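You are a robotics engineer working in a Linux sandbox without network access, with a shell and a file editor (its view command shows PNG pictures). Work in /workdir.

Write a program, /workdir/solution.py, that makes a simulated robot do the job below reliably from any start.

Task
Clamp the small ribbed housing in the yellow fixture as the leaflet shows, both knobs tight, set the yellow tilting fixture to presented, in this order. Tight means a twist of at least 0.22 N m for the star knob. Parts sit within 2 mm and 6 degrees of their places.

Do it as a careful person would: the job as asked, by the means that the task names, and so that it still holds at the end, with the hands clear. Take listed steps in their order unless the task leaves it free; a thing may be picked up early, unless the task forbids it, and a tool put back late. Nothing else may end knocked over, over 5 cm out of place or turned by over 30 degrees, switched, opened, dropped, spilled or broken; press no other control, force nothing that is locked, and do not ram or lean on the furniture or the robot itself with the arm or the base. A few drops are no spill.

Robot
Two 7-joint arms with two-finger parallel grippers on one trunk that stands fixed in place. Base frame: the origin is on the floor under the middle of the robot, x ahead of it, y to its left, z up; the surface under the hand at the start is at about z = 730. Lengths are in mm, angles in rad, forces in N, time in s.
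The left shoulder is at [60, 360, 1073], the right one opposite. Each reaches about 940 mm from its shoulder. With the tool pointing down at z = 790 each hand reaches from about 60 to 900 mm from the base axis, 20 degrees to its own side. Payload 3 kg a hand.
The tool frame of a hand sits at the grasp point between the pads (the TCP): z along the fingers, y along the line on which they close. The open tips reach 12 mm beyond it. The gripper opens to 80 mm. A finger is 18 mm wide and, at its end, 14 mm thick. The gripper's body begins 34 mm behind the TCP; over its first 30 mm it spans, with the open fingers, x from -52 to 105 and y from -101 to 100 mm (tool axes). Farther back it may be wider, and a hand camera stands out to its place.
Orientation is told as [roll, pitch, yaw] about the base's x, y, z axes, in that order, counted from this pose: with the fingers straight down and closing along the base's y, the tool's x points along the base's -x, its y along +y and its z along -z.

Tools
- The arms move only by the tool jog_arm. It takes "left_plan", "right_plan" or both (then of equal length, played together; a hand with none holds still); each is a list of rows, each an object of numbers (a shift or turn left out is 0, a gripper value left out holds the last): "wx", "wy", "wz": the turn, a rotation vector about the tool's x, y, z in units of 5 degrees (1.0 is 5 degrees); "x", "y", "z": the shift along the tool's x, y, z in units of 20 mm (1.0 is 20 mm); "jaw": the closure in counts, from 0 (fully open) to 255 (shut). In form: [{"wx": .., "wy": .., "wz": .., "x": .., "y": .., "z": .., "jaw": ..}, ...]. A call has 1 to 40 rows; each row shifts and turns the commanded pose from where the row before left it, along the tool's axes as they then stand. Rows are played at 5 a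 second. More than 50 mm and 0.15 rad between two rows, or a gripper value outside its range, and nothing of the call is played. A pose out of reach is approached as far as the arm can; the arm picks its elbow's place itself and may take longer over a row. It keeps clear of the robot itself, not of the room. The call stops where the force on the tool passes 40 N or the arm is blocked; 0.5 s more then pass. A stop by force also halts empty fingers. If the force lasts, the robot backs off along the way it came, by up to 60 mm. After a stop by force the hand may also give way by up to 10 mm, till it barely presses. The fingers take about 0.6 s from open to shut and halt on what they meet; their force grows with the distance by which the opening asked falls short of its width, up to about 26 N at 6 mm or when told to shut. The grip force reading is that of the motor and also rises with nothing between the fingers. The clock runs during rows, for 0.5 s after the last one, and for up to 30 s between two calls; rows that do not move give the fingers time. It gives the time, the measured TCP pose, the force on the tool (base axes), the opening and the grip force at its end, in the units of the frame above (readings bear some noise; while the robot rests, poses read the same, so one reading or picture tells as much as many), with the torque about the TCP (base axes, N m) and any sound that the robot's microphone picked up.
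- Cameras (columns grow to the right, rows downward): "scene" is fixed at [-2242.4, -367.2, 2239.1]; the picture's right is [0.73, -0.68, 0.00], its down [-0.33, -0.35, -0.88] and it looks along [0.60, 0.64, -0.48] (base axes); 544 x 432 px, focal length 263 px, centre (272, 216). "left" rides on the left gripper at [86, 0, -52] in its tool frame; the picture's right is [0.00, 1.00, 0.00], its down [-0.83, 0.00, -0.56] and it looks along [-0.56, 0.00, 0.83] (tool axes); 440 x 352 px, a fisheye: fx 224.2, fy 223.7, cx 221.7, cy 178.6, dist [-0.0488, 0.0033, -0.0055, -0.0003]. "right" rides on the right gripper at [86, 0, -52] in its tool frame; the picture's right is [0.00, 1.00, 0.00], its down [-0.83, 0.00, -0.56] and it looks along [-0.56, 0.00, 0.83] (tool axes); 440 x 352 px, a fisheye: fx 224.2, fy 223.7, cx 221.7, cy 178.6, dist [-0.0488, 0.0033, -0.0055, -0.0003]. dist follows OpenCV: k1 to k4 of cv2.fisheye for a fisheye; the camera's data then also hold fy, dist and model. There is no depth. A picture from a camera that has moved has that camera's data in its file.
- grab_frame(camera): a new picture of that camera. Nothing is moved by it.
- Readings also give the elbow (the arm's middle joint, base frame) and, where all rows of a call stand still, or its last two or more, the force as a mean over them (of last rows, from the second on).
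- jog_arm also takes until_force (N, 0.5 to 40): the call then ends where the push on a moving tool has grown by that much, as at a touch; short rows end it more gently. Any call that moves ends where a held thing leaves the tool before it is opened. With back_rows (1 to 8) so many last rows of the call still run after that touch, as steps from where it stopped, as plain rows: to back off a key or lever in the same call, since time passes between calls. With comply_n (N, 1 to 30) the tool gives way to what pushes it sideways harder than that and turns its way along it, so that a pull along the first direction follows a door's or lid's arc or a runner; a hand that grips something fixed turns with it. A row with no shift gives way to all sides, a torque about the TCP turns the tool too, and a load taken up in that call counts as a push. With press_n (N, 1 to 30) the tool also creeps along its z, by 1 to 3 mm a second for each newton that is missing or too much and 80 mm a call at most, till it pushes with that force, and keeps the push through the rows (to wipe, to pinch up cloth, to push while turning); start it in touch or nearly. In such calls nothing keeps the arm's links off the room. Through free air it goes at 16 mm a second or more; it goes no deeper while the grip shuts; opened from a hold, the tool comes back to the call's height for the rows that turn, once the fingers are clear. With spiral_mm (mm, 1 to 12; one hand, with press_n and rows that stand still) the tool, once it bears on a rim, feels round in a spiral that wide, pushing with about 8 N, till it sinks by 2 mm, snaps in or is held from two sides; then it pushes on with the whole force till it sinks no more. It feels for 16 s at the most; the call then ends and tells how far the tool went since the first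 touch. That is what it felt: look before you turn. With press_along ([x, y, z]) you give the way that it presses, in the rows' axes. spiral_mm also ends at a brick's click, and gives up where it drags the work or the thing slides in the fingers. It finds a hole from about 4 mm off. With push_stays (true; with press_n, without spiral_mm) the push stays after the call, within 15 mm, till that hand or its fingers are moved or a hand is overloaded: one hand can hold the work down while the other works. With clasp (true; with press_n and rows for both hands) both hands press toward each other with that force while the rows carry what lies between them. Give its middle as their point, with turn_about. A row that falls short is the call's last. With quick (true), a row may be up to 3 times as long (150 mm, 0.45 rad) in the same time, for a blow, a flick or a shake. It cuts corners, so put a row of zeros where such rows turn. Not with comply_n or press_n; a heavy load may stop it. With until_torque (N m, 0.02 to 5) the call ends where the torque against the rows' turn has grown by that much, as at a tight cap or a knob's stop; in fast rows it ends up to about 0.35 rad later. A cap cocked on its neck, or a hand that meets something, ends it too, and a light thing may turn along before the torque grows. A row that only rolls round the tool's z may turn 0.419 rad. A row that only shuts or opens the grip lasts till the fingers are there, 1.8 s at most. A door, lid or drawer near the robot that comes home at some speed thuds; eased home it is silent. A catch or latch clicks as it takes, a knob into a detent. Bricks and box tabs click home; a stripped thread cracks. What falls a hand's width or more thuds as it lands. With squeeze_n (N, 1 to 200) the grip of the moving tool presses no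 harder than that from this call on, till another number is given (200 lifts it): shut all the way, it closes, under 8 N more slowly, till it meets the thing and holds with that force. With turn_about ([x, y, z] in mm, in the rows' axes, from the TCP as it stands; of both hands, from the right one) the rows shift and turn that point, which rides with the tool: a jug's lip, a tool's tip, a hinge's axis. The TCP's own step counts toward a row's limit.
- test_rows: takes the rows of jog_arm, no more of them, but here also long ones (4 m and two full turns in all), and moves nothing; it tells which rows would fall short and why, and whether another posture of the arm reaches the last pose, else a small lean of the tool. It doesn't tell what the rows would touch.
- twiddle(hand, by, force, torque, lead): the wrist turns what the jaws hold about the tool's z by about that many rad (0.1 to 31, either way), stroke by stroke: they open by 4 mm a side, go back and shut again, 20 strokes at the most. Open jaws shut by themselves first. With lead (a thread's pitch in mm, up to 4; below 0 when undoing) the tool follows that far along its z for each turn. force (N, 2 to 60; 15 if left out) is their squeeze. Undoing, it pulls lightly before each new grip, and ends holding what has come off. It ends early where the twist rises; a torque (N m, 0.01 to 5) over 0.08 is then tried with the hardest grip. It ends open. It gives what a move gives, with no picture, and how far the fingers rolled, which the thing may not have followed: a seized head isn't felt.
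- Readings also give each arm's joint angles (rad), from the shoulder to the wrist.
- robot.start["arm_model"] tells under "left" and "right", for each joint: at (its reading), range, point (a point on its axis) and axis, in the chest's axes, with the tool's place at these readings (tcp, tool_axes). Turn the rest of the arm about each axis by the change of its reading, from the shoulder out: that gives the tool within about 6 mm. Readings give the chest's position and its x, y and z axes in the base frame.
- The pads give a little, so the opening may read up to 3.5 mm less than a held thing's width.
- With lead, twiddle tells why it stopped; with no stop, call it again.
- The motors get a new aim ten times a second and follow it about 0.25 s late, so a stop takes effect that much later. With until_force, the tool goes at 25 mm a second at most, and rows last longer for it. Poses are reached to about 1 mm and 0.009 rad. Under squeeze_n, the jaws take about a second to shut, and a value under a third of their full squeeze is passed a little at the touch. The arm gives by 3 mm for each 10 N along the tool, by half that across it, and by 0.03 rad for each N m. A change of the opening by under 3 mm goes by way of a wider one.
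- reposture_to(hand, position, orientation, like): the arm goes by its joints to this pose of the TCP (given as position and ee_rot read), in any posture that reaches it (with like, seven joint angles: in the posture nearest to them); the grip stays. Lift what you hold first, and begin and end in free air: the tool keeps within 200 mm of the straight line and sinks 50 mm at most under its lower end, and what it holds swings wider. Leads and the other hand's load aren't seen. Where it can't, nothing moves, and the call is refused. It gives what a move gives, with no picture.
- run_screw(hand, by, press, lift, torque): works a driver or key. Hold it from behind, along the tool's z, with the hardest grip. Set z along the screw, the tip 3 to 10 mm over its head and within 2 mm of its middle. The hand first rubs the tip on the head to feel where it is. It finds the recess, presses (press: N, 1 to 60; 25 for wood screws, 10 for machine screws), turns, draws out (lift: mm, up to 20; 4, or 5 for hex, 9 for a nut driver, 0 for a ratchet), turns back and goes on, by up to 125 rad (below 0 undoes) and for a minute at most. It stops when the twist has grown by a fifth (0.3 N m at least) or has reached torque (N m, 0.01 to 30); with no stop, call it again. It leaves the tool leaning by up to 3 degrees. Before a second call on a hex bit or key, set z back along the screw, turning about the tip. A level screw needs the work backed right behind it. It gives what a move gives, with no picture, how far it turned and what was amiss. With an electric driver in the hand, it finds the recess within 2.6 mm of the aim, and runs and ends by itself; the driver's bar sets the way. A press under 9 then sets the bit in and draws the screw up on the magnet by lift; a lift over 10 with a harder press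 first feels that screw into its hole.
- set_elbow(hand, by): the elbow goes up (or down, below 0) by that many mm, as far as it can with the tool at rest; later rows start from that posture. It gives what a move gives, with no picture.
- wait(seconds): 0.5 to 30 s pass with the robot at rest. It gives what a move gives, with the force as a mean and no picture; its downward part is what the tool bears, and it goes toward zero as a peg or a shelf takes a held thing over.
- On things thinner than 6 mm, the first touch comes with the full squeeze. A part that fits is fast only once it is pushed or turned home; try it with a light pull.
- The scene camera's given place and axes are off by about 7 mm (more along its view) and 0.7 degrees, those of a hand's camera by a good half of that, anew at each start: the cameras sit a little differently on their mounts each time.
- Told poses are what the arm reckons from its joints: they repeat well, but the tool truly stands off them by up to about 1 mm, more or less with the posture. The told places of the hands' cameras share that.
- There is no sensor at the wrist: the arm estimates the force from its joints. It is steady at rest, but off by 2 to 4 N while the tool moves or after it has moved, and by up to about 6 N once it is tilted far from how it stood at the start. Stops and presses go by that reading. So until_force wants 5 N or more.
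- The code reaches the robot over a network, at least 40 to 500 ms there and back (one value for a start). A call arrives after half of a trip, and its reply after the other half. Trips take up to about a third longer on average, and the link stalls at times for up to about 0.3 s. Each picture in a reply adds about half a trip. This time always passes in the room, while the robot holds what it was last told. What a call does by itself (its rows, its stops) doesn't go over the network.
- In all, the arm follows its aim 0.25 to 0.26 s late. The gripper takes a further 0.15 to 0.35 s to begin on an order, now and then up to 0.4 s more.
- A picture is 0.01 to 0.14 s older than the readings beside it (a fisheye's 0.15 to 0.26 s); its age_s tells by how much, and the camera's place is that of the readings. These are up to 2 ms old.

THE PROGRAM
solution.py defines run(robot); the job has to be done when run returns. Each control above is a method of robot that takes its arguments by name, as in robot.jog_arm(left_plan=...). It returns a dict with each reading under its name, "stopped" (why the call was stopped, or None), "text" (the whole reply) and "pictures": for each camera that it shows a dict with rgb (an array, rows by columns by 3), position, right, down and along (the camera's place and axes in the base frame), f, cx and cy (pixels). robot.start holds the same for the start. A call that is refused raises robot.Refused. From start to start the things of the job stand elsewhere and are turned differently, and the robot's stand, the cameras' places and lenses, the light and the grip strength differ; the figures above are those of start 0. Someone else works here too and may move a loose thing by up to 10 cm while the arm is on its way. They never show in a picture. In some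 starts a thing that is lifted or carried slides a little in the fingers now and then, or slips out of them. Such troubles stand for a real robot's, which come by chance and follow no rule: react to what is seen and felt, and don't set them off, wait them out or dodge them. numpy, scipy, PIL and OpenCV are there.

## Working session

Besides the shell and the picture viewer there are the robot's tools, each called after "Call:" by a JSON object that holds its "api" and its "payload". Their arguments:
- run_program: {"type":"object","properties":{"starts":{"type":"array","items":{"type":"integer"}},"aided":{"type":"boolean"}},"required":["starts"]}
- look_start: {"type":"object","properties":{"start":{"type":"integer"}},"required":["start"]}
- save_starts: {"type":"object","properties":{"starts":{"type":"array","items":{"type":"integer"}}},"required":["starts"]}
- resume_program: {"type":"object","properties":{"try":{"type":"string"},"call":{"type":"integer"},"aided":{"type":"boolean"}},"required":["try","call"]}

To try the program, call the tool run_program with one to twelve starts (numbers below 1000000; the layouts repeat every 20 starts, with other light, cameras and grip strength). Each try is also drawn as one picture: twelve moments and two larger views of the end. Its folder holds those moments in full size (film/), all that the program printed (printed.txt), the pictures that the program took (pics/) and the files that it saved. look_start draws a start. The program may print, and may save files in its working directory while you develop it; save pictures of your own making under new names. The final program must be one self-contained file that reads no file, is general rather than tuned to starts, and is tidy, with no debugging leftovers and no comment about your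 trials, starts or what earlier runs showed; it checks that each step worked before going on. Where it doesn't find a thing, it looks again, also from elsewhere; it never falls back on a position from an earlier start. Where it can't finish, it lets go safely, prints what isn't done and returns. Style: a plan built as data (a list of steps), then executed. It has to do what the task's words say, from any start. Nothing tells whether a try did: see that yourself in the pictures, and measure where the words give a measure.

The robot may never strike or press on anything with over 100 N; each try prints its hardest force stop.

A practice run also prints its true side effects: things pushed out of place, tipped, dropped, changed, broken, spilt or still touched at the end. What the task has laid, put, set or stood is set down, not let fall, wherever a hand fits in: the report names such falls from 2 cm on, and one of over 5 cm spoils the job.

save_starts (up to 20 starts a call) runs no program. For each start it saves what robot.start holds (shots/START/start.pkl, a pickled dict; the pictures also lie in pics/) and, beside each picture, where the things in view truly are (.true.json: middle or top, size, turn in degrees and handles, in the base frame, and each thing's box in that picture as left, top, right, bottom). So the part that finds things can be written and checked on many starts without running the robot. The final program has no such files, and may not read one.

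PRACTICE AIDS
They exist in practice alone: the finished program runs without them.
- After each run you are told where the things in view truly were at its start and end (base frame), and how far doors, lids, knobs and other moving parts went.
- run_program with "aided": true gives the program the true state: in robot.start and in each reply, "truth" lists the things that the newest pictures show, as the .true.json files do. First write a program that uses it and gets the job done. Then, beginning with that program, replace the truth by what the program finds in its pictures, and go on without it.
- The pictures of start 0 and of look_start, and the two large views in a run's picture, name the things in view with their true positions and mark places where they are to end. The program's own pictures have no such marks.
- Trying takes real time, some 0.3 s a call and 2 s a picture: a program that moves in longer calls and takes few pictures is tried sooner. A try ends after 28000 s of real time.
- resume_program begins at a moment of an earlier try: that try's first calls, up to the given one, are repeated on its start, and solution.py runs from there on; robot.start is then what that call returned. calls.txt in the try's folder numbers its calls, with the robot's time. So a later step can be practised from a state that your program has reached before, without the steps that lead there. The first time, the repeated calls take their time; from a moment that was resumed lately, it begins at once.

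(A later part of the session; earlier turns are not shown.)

Call:
{"api": "run_program", "payload": {"starts": [0,1,21,22,23,24,25,27,29,51,53,58], "aided": true}}

```text
start 0: the program ran to its end; ended at 645 s after 471 calls; force stops 0; side effects: pf knob is still touched; picture: runs/040_start0/film.png
truly, at the start (base frame, mm): small ribbed housing middle [715.0, 102.0, 752.0], turned -96.0 degrees; clamp strap middle [579.0, 356.0, 735.0], turned 88.0 degrees; clamp strap middle [708.0, 335.0, 735.0], turned 11.0 degrees; star knob middle [645.0, -130.0, 740.0], turned 92.0 degrees; star knob middle [721.0, -4.0, 740.0], turned -70.0 degrees; yellow tilting fixture middle [581.0, 68.0, 795.0], turned to -0.0 degrees (shut 0.0, open 40.0); wide bore plug middle [623.0, -353.0, 738.0], turned -90.0 degrees; oil seal middle [538.0, -353.0, 736.0], turned -90.0 degrees
truly, at the end (base frame, mm): small ribbed housing middle [715.0, 102.0, 752.0], turned -96.0 degrees; clamp strap middle [579.0, 356.0, 735.0], turned 88.0 degrees; clamp strap middle [708.0, 335.0, 735.0], turned 11.0 degrees; star knob middle [380.0, 23.0, 740.0], turned 20.0 degrees; star knob middle [721.0, -4.0, 740.0], turned -70.0 degrees; yellow tilting fixture middle [581.0, 68.0, 795.0], turned to -0.0 degrees (shut 0.0, open 40.0); oil seal middle [538.0, -353.0, 736.0], turned -90.0 degrees; wide bore plug middle [623.0, -353.0, 738.0], turned -90.0 degrees
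truly, parts that move: yellow tilting fixture turns from 0 (shut) to 40 (open) degrees: -0 at the start, -0 to -0 on the way, -0 at the end
Done: the housing is clamped and the fixture is presented.

start 1: the program crashed; ended at 430 s after 303 calls; force stops 0; side effects: pf knob is still touched; picture: runs/040_start1/film.png
truly, at the start (base frame, mm): small ribbed housing middle [422.0, 42.0, 752.0], turned 54.0 degrees; clamp strap middle [445.0, 290.0, 735.0], turned -160.0 degrees; clamp strap middle [707.0, 104.0, 735.0], turned 54.0 degrees; star knob middle [598.0, -306.0, 740.0], turned -58.0 degrees; star knob middle [652.0, -203.0, 740.0], turned -55.0 degrees; yellow tilting fixture middle [581.0, 18.0, 795.0], turned to -0.0 degrees (shut 0.0, open 40.0); leaflet middle [865.0, 148.0, 863.0], turned -85.0 degrees; oil seal middle [538.0, -403.0, 736.0], turned -90.0 degrees; wide bore plug middle [623.0, -403.0, 738.0], turned -90.0 degrees
truly, at the end (base frame, mm): small ribbed housing middle [422.0, 42.0, 752.0], turned 54.0 degrees; clamp strap middle [445.0, 290.0, 735.0], turned -160.0 degrees; clamp strap middle [707.0, 104.0, 735.0], turned 54.0 degrees; star knob middle [598.0, -306.0, 740.0], turned -58.0 degrees; star knob middle [386.0, -147.0, 740.0], turned -178.0 degrees; yellow tilting fixture middle [581.0, 18.0, 795.0], turned to -0.0 degrees (shut 0.0, open 40.0); oil seal middle [538.0, -403.0, 736.0], turned -90.0 degrees; wide bore plug middle [623.0, -403.0, 738.0], turned -90.0 degrees
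truly, parts that move: yellow tilting fixture turns from 0 (shut) to 40 (open) degrees: -0 at the start, -0 to -0 on the way, -0 at the end
trouble: the right arm finds no way to its goal
Traceback (most recent call last):
  File "solution.py", line 2113, in experiment
    arm.go(raised(arm.pose, 45), step=15); arm.play([{}, {}]); v = arm.look(); t3 = _truth(arm, here)
    ~~~~~~^^^^^^^^^^^^^^^^^^^^^^^^^^^^^^^
  File "solution.py", line 1057, in go
    raise Trouble(f"the {self.side} arm was stopped: {stopped}")
<run_path>.Trouble: the right arm was stopped: it fell 11 mm and 0 degrees short

During handling of the above exception, another exception occurred:

Traceback (most recent call last):
  File "solution.py", line 1943, in run
    if succeeds(step.action, job, *step.arguments):
       ~~~~~~~~^^^^^^^^^^^^^^^^^^^^^^^^^^^^^^^^^^^
  File "solution.py", line 31, in succeeds
    action(*arguments)
    ~~~~~~^^^^^^^^^^^^
  File "solution.py", line 2122, in _x
    try: experiment(job)
         ~~~~~~~~~~^^^^^
  File "solution.py", line 2120, in experiment
    log('TROUBLE', e); succeeds(job.recover)
                       ~~~~~~~~^^^^^^^^^^^^^
  File "solution.py", line 31, in succeeds
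    action(*arguments)
    ~~~~~~^^^^^^^^^^^^
  File "solution.py", line 1997, in g
    try: r = f(*a, **k)
             ~^^^^^^^^^
  File "solution.py", line 1583, in recover
    self.look_for(grasp.arm, grasp.thing.kind, grasp.arm.pose)
    ~~~~~~~~~~~~~^^^^^^^^^^^^^^^^^^^^^^^^^^^^^^^^^^^^^^^^^^^^^
  File "solution.py", line 1997, in g
    try: r = f(*a, **k)
             ~^^^^^^^^^
  File "solution.py", line 1654, in look_for
    self.examine(kind, self.looks_from(arm, above), place, 200)
    ~~~~~~~~~~~~^^^^^^^^^^^^^^^^^^^^^^^^^^^^^^^^^^^^^^^^^^^^^^^
  File "solution.py", line 1997, in g
    try: r = f(*a, **k)
             ~^^^^^^^^^
  File "solution.py", line 1643, in examine
    for spot in strangers(views, chart, bench.fixture, bench.boxes(), radius_of(kind)):
                ~~~~~~~~~^^^^^^^^^^^^^^^^^^^^^^^^^^^^^^^^^^^^^^^^^^^^^^^^^^^^^^^^^^^^^
  File "solution.py", line 1997, in g
    try: r = f(*a, **k)
             ~^^^^^^^^^
  File "solution.py", line 785, in strangers
    field[WORK_ZONE.at(fixture).distance(chart.points(TABLE)) > 0] = 0
    ~~~~~^^^^^^^^^^^^^^^^^^^^^^^^^^^^^^^^^^^^^^^^^^^^^^^^^^^^^^^^^
IndexError: too many indices for array: array is 1-dimensional, but 2 were indexed

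start 21: the program ran to its end; ended at 645 s after 414 calls; force stops 0; side effects: pf knob is still touched; picture: runs/040_start21/film.png
truly, at the start (base frame, mm): small ribbed housing middle [422.0, 42.0, 752.0], turned 54.0 degrees; clamp strap middle [445.0, 290.0, 735.0], turned -160.0 degrees; clamp strap middle [707.0, 104.0, 735.0], turned 54.0 degrees; star knob middle [598.0, -306.0, 740.0], turned -58.0 degrees; star knob middle [652.0, -203.0, 740.0], turned -55.0 degrees; yellow tilting fixture middle [581.0, 18.0, 795.0], turned to -0.0 degrees (shut 0.0, open 40.0); wide bore plug middle [623.0, -403.0, 738.0], turned -90.0 degrees; oil seal middle [538.0, -403.0, 736.0], turned -90.0 degrees; leaflet middle [865.0, 148.0, 863.0], turned -85.0 degrees
truly, at the end (base frame, mm): small ribbed housing middle [422.0, 42.0, 752.0], turned 54.0 degrees; clamp strap middle [445.0, 290.0, 735.0], turned -160.0 degrees; clamp strap middle [707.0, 104.0, 735.0], turned 54.0 degrees; star knob middle [388.0, -157.0, 740.0], turned -94.0 degrees; star knob middle [652.0, -203.0, 740.0], turned -55.0 degrees; yellow tilting fixture middle [581.0, 18.0, 795.0], turned to -0.0 degrees (shut 0.0, open 40.0); oil seal middle [538.0, -403.0, 736.0], turned -90.0 degrees; wide bore plug middle [623.0, -403.0, 738.0], turned -90.0 degrees
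truly, parts that move: yellow tilting fixture turns from 0 (shut) to 40 (open) degrees: -0 at the start, -0 to -0 on the way, -0 at the end
Done: the housing is clamped and the fixture is presented.

start 22: the program ran to its end; ended at 646 s after 408 calls; force stops 0; side effects: none; picture: runs/040_start22/film.png
truly, at the start (base frame, mm): small ribbed housing middle [724.0, 243.0, 752.0], turned 110.0 degrees; clamp strap middle [472.0, 127.0, 735.0], turned -126.0 degrees; clamp strap middle [751.0, -5.0, 735.0], turned 46.0 degrees; star knob middle [500.0, -62.0, 740.0], turned -30.0 degrees; star knob middle [597.0, -292.0, 740.0], turned -109.0 degrees; yellow tilting fixture middle [631.0, -32.0, 795.0], turned to -0.0 degrees (shut 0.0, open 40.0)
truly, at the end (base frame, mm): small ribbed housing middle [724.0, 243.0, 752.0], turned 110.0 degrees; clamp strap middle [472.0, 127.0, 735.0], turned -126.0 degrees; clamp strap middle [751.0, -5.0, 735.0], turned 46.0 degrees; star knob middle [500.0, -62.0, 740.0], turned -30.0 degrees; star knob middle [395.0, 3.0, 740.0], turned -36.0 degrees; yellow tilting fixture middle [631.0, -32.0, 795.0], turned to -0.0 degrees (shut 0.0, open 40.0)
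truly, parts that move: yellow tilting fixture turns from 0 (shut) to 40 (open) degrees: -0 at the start, -0 to -0 on the way, -0 at the end
  trouble: the left arm was stopped: stopped in row 13 (left hand): the arm was blocked; the commanded pose is now the measured one
  trouble: the left arm was stopped: stopped in row 3 (left hand): the arm was blocked (upper arm on something outside); the commanded pose is now the measured one
Done: the housing is clamped and the fixture is presented.

start 23: the program ran to its end; ended at 645 s after 350 calls; force stops 0; side effects: pf knob is still touched; picture: runs/040_start23/film.png
truly, at the start (base frame, mm): small ribbed housing middle [788.0, 414.0, 752.0], turned -151.0 degrees; clamp strap middle [418.0, 212.0, 735.0], turned -6.0 degrees; clamp strap middle [504.0, 431.0, 735.0], turned 119.0 degrees; star knob middle [459.0, -73.0, 740.0], turned 7.0 degrees; star knob middle [575.0, -217.0, 740.0], turned 76.0 degrees; yellow tilting fixture middle [581.0, 68.0, 795.0], turned to -0.0 degrees (shut 0.0, open 40.0); leaflet middle [793.0, 114.0, 863.0], turned -76.0 degrees; oil seal middle [538.0, -353.0, 736.0], turned -90.0 degrees; wide bore plug middle [623.0, -353.0, 738.0], turned -90.0 degrees
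truly, at the end (base frame, mm): small ribbed housing middle [788.0, 414.0, 752.0], turned -151.0 degrees; clamp strap middle [418.0, 212.0, 735.0], turned -6.0 degrees; clamp strap middle [504.0, 431.0, 735.0], turned 119.0 degrees; star knob middle [381.0, 1.0, 740.0], turned -24.0 degrees; star knob middle [575.0, -217.0, 740.0], turned 76.0 degrees; yellow tilting fixture middle [581.0, 68.0, 795.0], turned to -0.0 degrees (shut 0.0, open 40.0); oil seal middle [538.0, -353.0, 736.0], turned -90.0 degrees; leaflet middle [793.0, 114.0, 863.0], turned -76.0 degrees; wide bore plug middle [623.0, -353.0, 738.0], turned -90.0 degrees
truly, parts that move: yellow tilting fixture turns from 0 (shut) to 40 (open) degrees: -0 at the start, -0 to -0 on the way, -0 at the end
Done: the housing is clamped and the fixture is presented.

start 24: the program ran to its end; ended at 644 s after 535 calls; force stops 0; side effects: pf knob is still touched; picture: runs/040_start24/film.png
truly, at the start (base frame, mm): small ribbed housing middle [408.0, 135.0, 752.0], turned 145.0 degrees; clamp strap middle [592.0, 279.0, 735.0], turned 168.0 degrees; clamp strap middle [652.0, 216.0, 735.0], turned 104.0 degrees; star knob middle [618.0, -264.0, 740.0], turned 173.0 degrees; star knob middle [475.0, -122.0, 740.0], turned 143.0 degrees; yellow tilting fixture middle [631.0, -32.0, 795.0], turned to -0.0 degrees (shut 0.0, open 40.0); leaflet middle [845.0, 24.0, 863.0], turned -97.0 degrees
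truly, at the end (base frame, mm): small ribbed housing middle [408.0, 135.0, 752.0], turned 145.0 degrees; clamp strap middle [652.0, 216.0, 735.0], turned 104.0 degrees; star knob middle [618.0, -264.0, 740.0], turned 173.0 degrees; star knob middle [392.0, -18.0, 740.0], turned 151.0 degrees; yellow tilting fixture middle [631.0, -32.0, 795.0], turned to -0.0 degrees (shut 0.0, open 40.0)
truly, parts that move: yellow tilting fixture turns from 0 (shut) to 40 (open) degrees: -0 at the start, -0 to -0 on the way, -0 at the end
Done: the housing is clamped and the fixture is presented.

start 25: the program ran to its end; ended at 646 s after 408 calls; force stops 0; side effects: none; picture: runs/040_start25/film.png
truly, at the start (base frame, mm): small ribbed housing middle [531.0, 229.0, 752.0], turned -135.0 degrees; clamp strap middle [648.0, 262.0, 735.0], turned 115.0 degrees; clamp strap middle [821.0, 54.0, 735.0], turned 36.0 degrees; star knob middle [533.0, -123.0, 740.0], turned 164.0 degrees; star knob middle [742.0, -249.0, 740.0], turned 132.0 degrees; yellow tilting fixture middle [681.0, -32.0, 795.0], turned to -0.0 degrees (shut 0.0, open 40.0); oil seal middle [638.0, -453.0, 736.0], turned -90.0 degrees; wide bore plug middle [723.0, -453.0, 738.0], turned -90.0 degrees
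truly, at the end (base frame, mm): small ribbed housing middle [531.0, 229.0, 752.0], turned -135.0 degrees; clamp strap middle [648.0, 262.0, 735.0], turned 115.0 degrees; clamp strap middle [821.0, 54.0, 735.0], turned 36.0 degrees; star knob middle [430.0, -5.0, 740.0], turned 173.0 degrees; star knob middle [448.0, 79.0, 743.0], turned -14.0 degrees; yellow tilting fixture middle [681.0, -32.0, 795.0], turned to -0.0 degrees (shut 0.0, open 40.0)
truly, parts that move: yellow tilting fixture turns from 0 (shut) to 40 (open) degrees: -0 at the start, -0 to -0 on the way, -0 at the end
  trouble: the right hand closed to 0 mm on the knob
  trouble: the left arm was stopped: stopped in row 26 (left hand): the arm was blocked (forearm on something outside); the commanded pose is now the measured one
  trouble: the left arm was stopped: stopped in row 3 (left hand): the arm was blocked (forearm on something outside); the commanded pose is now the measured one
  trouble: the left arm was stopped: stopped in row 12 (left hand): the arm was blocked (forearm on something outside); the commanded pose is now the measured one
  trouble: the left arm was stopped: stopped in row 3 (left hand): the arm was blocked (forearm on something outside); the commanded pose is now the measured one
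  trouble: the left arm was stopped: stopped in row 9 (left hand): the arm was blocked (forearm on something outside); the commanded pose is now the measured one
  trouble: the left arm was stopped: stopped in row 3 (left hand): the arm was blocked (forearm on something outside); the commanded pose is now the measured one
  trouble: the left arm was stopped: stopped in row 6 (left hand): the arm was blocked (forearm on something outside); the commanded pose is now the measured one
  trouble: the left arm was stopped: stopped in row 3 (left hand): the arm was blocked (forearm on something outside); the commanded pose is now the measured one
  trouble: the left arm was stopped: stopped in row 3 (left hand): the arm was blocked (forearm on something outside); the commanded pose is now the measured one
  trouble: the left arm was stopped: stopped in row 8 (left hand): the arm was blocked (forearm on something outside); the commanded pose is now the measured one
  trouble: the left arm was stopped: stopped in row 3 (left hand): the arm was blocked (forearm on something outside); the commanded pose is now the measured one
  trouble: the left arm was stopped: stopped in row 3 (left hand): the arm was blocked (forearm on something outside); the commanded pose is now the measured one
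  trouble: the left arm was stopped: stopped in row 4 (left hand): the arm was blocked (forearm on something outside); the commanded pose is now the measured one
Done: the housing is clamped and the fixture is presented.

start 27: the program ran to its end; ended at 647 s after 420 calls; force stops 0; side effects: pf knob is still touched; picture: runs/040_start27/film.png
truly, at the start (base frame, mm): small ribbed housing middle [605.0, 391.0, 752.0], turned -53.0 degrees; clamp strap middle [738.0, 368.0, 735.0], turned 125.0 degrees; clamp strap middle [785.0, 134.0, 735.0], turned 90.0 degrees; star knob middle [760.0, -102.0, 740.0], turned -10.0 degrees; star knob middle [379.0, 48.0, 740.0], turned 46.0 degrees; yellow tilting fixture middle [631.0, 68.0, 795.0], turned to -0.0 degrees (shut 0.0, open 40.0); oil seal middle [588.0, -353.0, 736.0], turned -90.0 degrees; wide bore plug middle [673.0, -353.0, 738.0], turned -90.0 degrees
truly, at the end (base frame, mm): small ribbed housing middle [605.0, 391.0, 752.0], turned -53.0 degrees; clamp strap middle [785.0, 134.0, 735.0], turned 90.0 degrees; star knob middle [760.0, -102.0, 740.0], turned -10.0 degrees; star knob middle [399.0, -83.0, 742.0], turned -84.0 degrees; yellow tilting fixture middle [631.0, 68.0, 795.0], turned to -0.0 degrees (shut 0.0, open 40.0); oil seal middle [588.0, -353.0, 736.0], turned -90.0 degrees; wide bore plug middle [673.0, -353.0, 738.0], turned -90.0 degrees
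truly, parts that move: yellow tilting fixture turns from 0 (shut) to 40 (open) degrees: -0 at the start, -0 to -0 on the way, -0 at the end
Done: the housing is clamped and the fixture is presented.

start 29: the program ran to its end; ended at 645 s after 484 calls; force stops 0; side effects: none; picture: runs/040_start29/film.png
truly, at the start (base frame, mm): small ribbed housing middle [735.0, 403.0, 752.0], turned 69.0 degrees; clamp strap middle [742.0, 165.0, 735.0], turned -57.0 degrees; clamp strap middle [508.0, 286.0, 735.0], turned 152.0 degrees; star knob middle [659.0, -132.0, 740.0], turned -21.0 degrees; star knob middle [494.0, -17.0, 740.0], turned 52.0 degrees; yellow tilting fixture middle [631.0, 68.0, 795.0], turned to -0.0 degrees (shut 0.0, open 40.0); wide bore plug middle [673.0, -353.0, 738.0], turned -90.0 degrees; oil seal middle [588.0, -353.0, 736.0], turned -90.0 degrees; leaflet middle [916.0, 204.0, 863.0], turned -92.0 degrees
truly, at the end (base frame, mm): small ribbed housing middle [735.0, 403.0, 752.0], turned 69.0 degrees; clamp strap middle [742.0, 165.0, 735.0], turned -57.0 degrees; clamp strap middle [508.0, 286.0, 735.0], turned 152.0 degrees; star knob middle [659.0, -132.0, 740.0], turned -21.0 degrees; star knob middle [391.0, 7.0, 740.0], turned 75.0 degrees; yellow tilting fixture middle [631.0, 68.0, 795.0], turned to -0.0 degrees (shut 0.0, open 40.0); oil seal middle [588.0, -353.0, 736.0], turned -90.0 degrees; wide bore plug middle [673.0, -353.0, 738.0], turned -90.0 degrees
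truly, parts that move: yellow tilting fixture turns from 0 (shut) to 40 (open) degrees: -0 at the start, -0 to -0 on the way, -0 at the end
  trouble: the left arm was stopped: stopped in row 15 (left hand): the arm was blocked (upper arm on something outside); the commanded pose is now the measured one
  trouble: the left arm was stopped: stopped in row 5 (left hand): the arm was blocked (forearm on something outside); the commanded pose is now the measured one
  trouble: the left arm was stopped: stopped in row 22 (left hand): the arm was blocked; the commanded pose is now the measured one
  trouble: the left arm was stopped: stopped in row 14 (left hand): the arm was blocked (upper arm on something outside); the commanded pose is now the measured one
  trouble: the left arm was stopped: stopped in row 3 (left hand): the arm was blocked (upper arm on something outside); the commanded pose is now the measured one
Done: the housing is clamped and the fixture is presented.

start 51: the program ran to its end; ended at 645 s after 445 calls; force stops 0; side effects: pf knob is still touched; picture: runs/040_start51/film.png
truly, at the start (base frame, mm): small ribbed housing middle [636.0, 367.0, 752.0], turned -75.0 degrees; clamp strap middle [806.0, 435.0, 735.0], turned 27.0 degrees; clamp strap middle [472.0, 177.0, 735.0], turned 53.0 degrees; star knob middle [500.0, 70.0, 740.0], turned -34.0 degrees; star knob middle [536.0, -136.0, 740.0], turned -39.0 degrees; yellow tilting fixture middle [681.0, 68.0, 795.0], turned to -0.0 degrees (shut 0.0, open 40.0); oil seal middle [638.0, -353.0, 736.0], turned -90.0 degrees; wide bore plug middle [723.0, -353.0, 738.0], turned -90.0 degrees
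truly, at the end (base frame, mm): small ribbed housing middle [636.0, 367.0, 752.0], turned -75.0 degrees; clamp strap middle [472.0, 177.0, 735.0], turned 53.0 degrees; star knob middle [388.0, 32.0, 740.0], turned 135.0 degrees; star knob middle [536.0, -136.0, 740.0], turned -39.0 degrees; yellow tilting fixture middle [681.0, 68.0, 795.0], turned to -0.0 degrees (shut 0.0, open 40.0); oil seal middle [638.0, -353.0, 736.0], turned -90.0 degrees
truly, parts that move: yellow tilting fixture turns from 0 (shut) to 40 (open) degrees: -0 at the start, -0 to -0 on the way, -0 at the end
Done: the housing is clamped and the fixture is presented.

start 53: the program ran to its end; ended at 645 s after 424 calls; force stops 0; side effects: pf knob is still touched; picture: runs/040_start53/film.png
truly, at the start (base frame, mm): small ribbed housing middle [571.0, 356.0, 752.0], turned 25.0 degrees; clamp strap middle [451.0, 365.0, 735.0], turned 43.0 degrees; clamp strap middle [350.0, 127.0, 735.0], turned 78.0 degrees; star knob middle [402.0, -148.0, 740.0], turned 103.0 degrees; star knob middle [692.0, -94.0, 740.0], turned -15.0 degrees; yellow tilting fixture middle [581.0, 68.0, 795.0], turned to -0.0 degrees (shut 0.0, open 40.0); oil seal middle [538.0, -353.0, 736.0], turned -90.0 degrees; wide bore plug middle [623.0, -353.0, 738.0], turned -90.0 degrees
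truly, at the end (base frame, mm): small ribbed housing middle [571.0, 356.0, 752.0], turned 25.0 degrees; clamp strap middle [451.0, 365.0, 735.0], turned 43.0 degrees; clamp strap middle [350.0, 127.0, 735.0], turned 78.0 degrees; star knob middle [401.0, 44.0, 740.0], turned 123.0 degrees; star knob middle [692.0, -94.0, 740.0], turned -15.0 degrees; yellow tilting fixture middle [581.0, 68.0, 795.0], turned to -0.0 degrees (shut 0.0, open 40.0); oil seal middle [538.0, -353.0, 736.0], turned -90.0 degrees; leaflet middle [803.0, 187.0, 863.0], turned -81.0 degrees; wide bore plug middle [623.0, -353.0, 738.0], turned -90.0 degrees
truly, parts that move: yellow tilting fixture turns from 0 (shut) to 40 (open) degrees: -0 at the start, -0 to -0 on the way, -0 at the end
Done: the housing is clamped and the fixture is presented.

start 58: the program ran to its end; ended at 644 s after 396 calls; force stops 0; side effects: none; picture: runs/040_start58/film.png
truly, at the start (base frame, mm): small ribbed housing middle [413.0, 165.0, 752.0], turned 7.0 degrees; clamp strap middle [733.0, 224.0, 735.0], turned 75.0 degrees; clamp strap middle [622.0, 277.0, 735.0], turned 47.0 degrees; star knob middle [742.0, 46.0, 740.0], turned -44.0 degrees; star knob middle [594.0, -238.0, 740.0], turned -50.0 degrees; yellow tilting fixture middle [631.0, 18.0, 795.0], turned to -0.0 degrees (shut 0.0, open 40.0)
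truly, at the end (base frame, mm): small ribbed housing middle [413.0, 165.0, 752.0], turned 7.0 degrees; clamp strap middle [733.0, 224.0, 735.0], turned 75.0 degrees; clamp strap middle [622.0, 277.0, 735.0], turned 47.0 degrees; star knob middle [742.0, 46.0, 740.0], turned -44.0 degrees; star knob middle [391.0, 15.0, 740.0], turned -108.0 degrees; yellow tilting fixture middle [631.0, 18.0, 795.0], turned to -0.0 degrees (shut 0.0, open 40.0); oil seal middle [588.0, -403.0, 736.0], turned -90.0 degrees; wide bore plug middle [673.0, -403.0, 738.0], turned -90.0 degrees
truly, parts that move: yellow tilting fixture turns from 0 (shut) to 40 (open) degrees: -0 at the start, -0 to -0 on the way, -0 at the end
Done: the housing is clamped and the fixture is presented.
```

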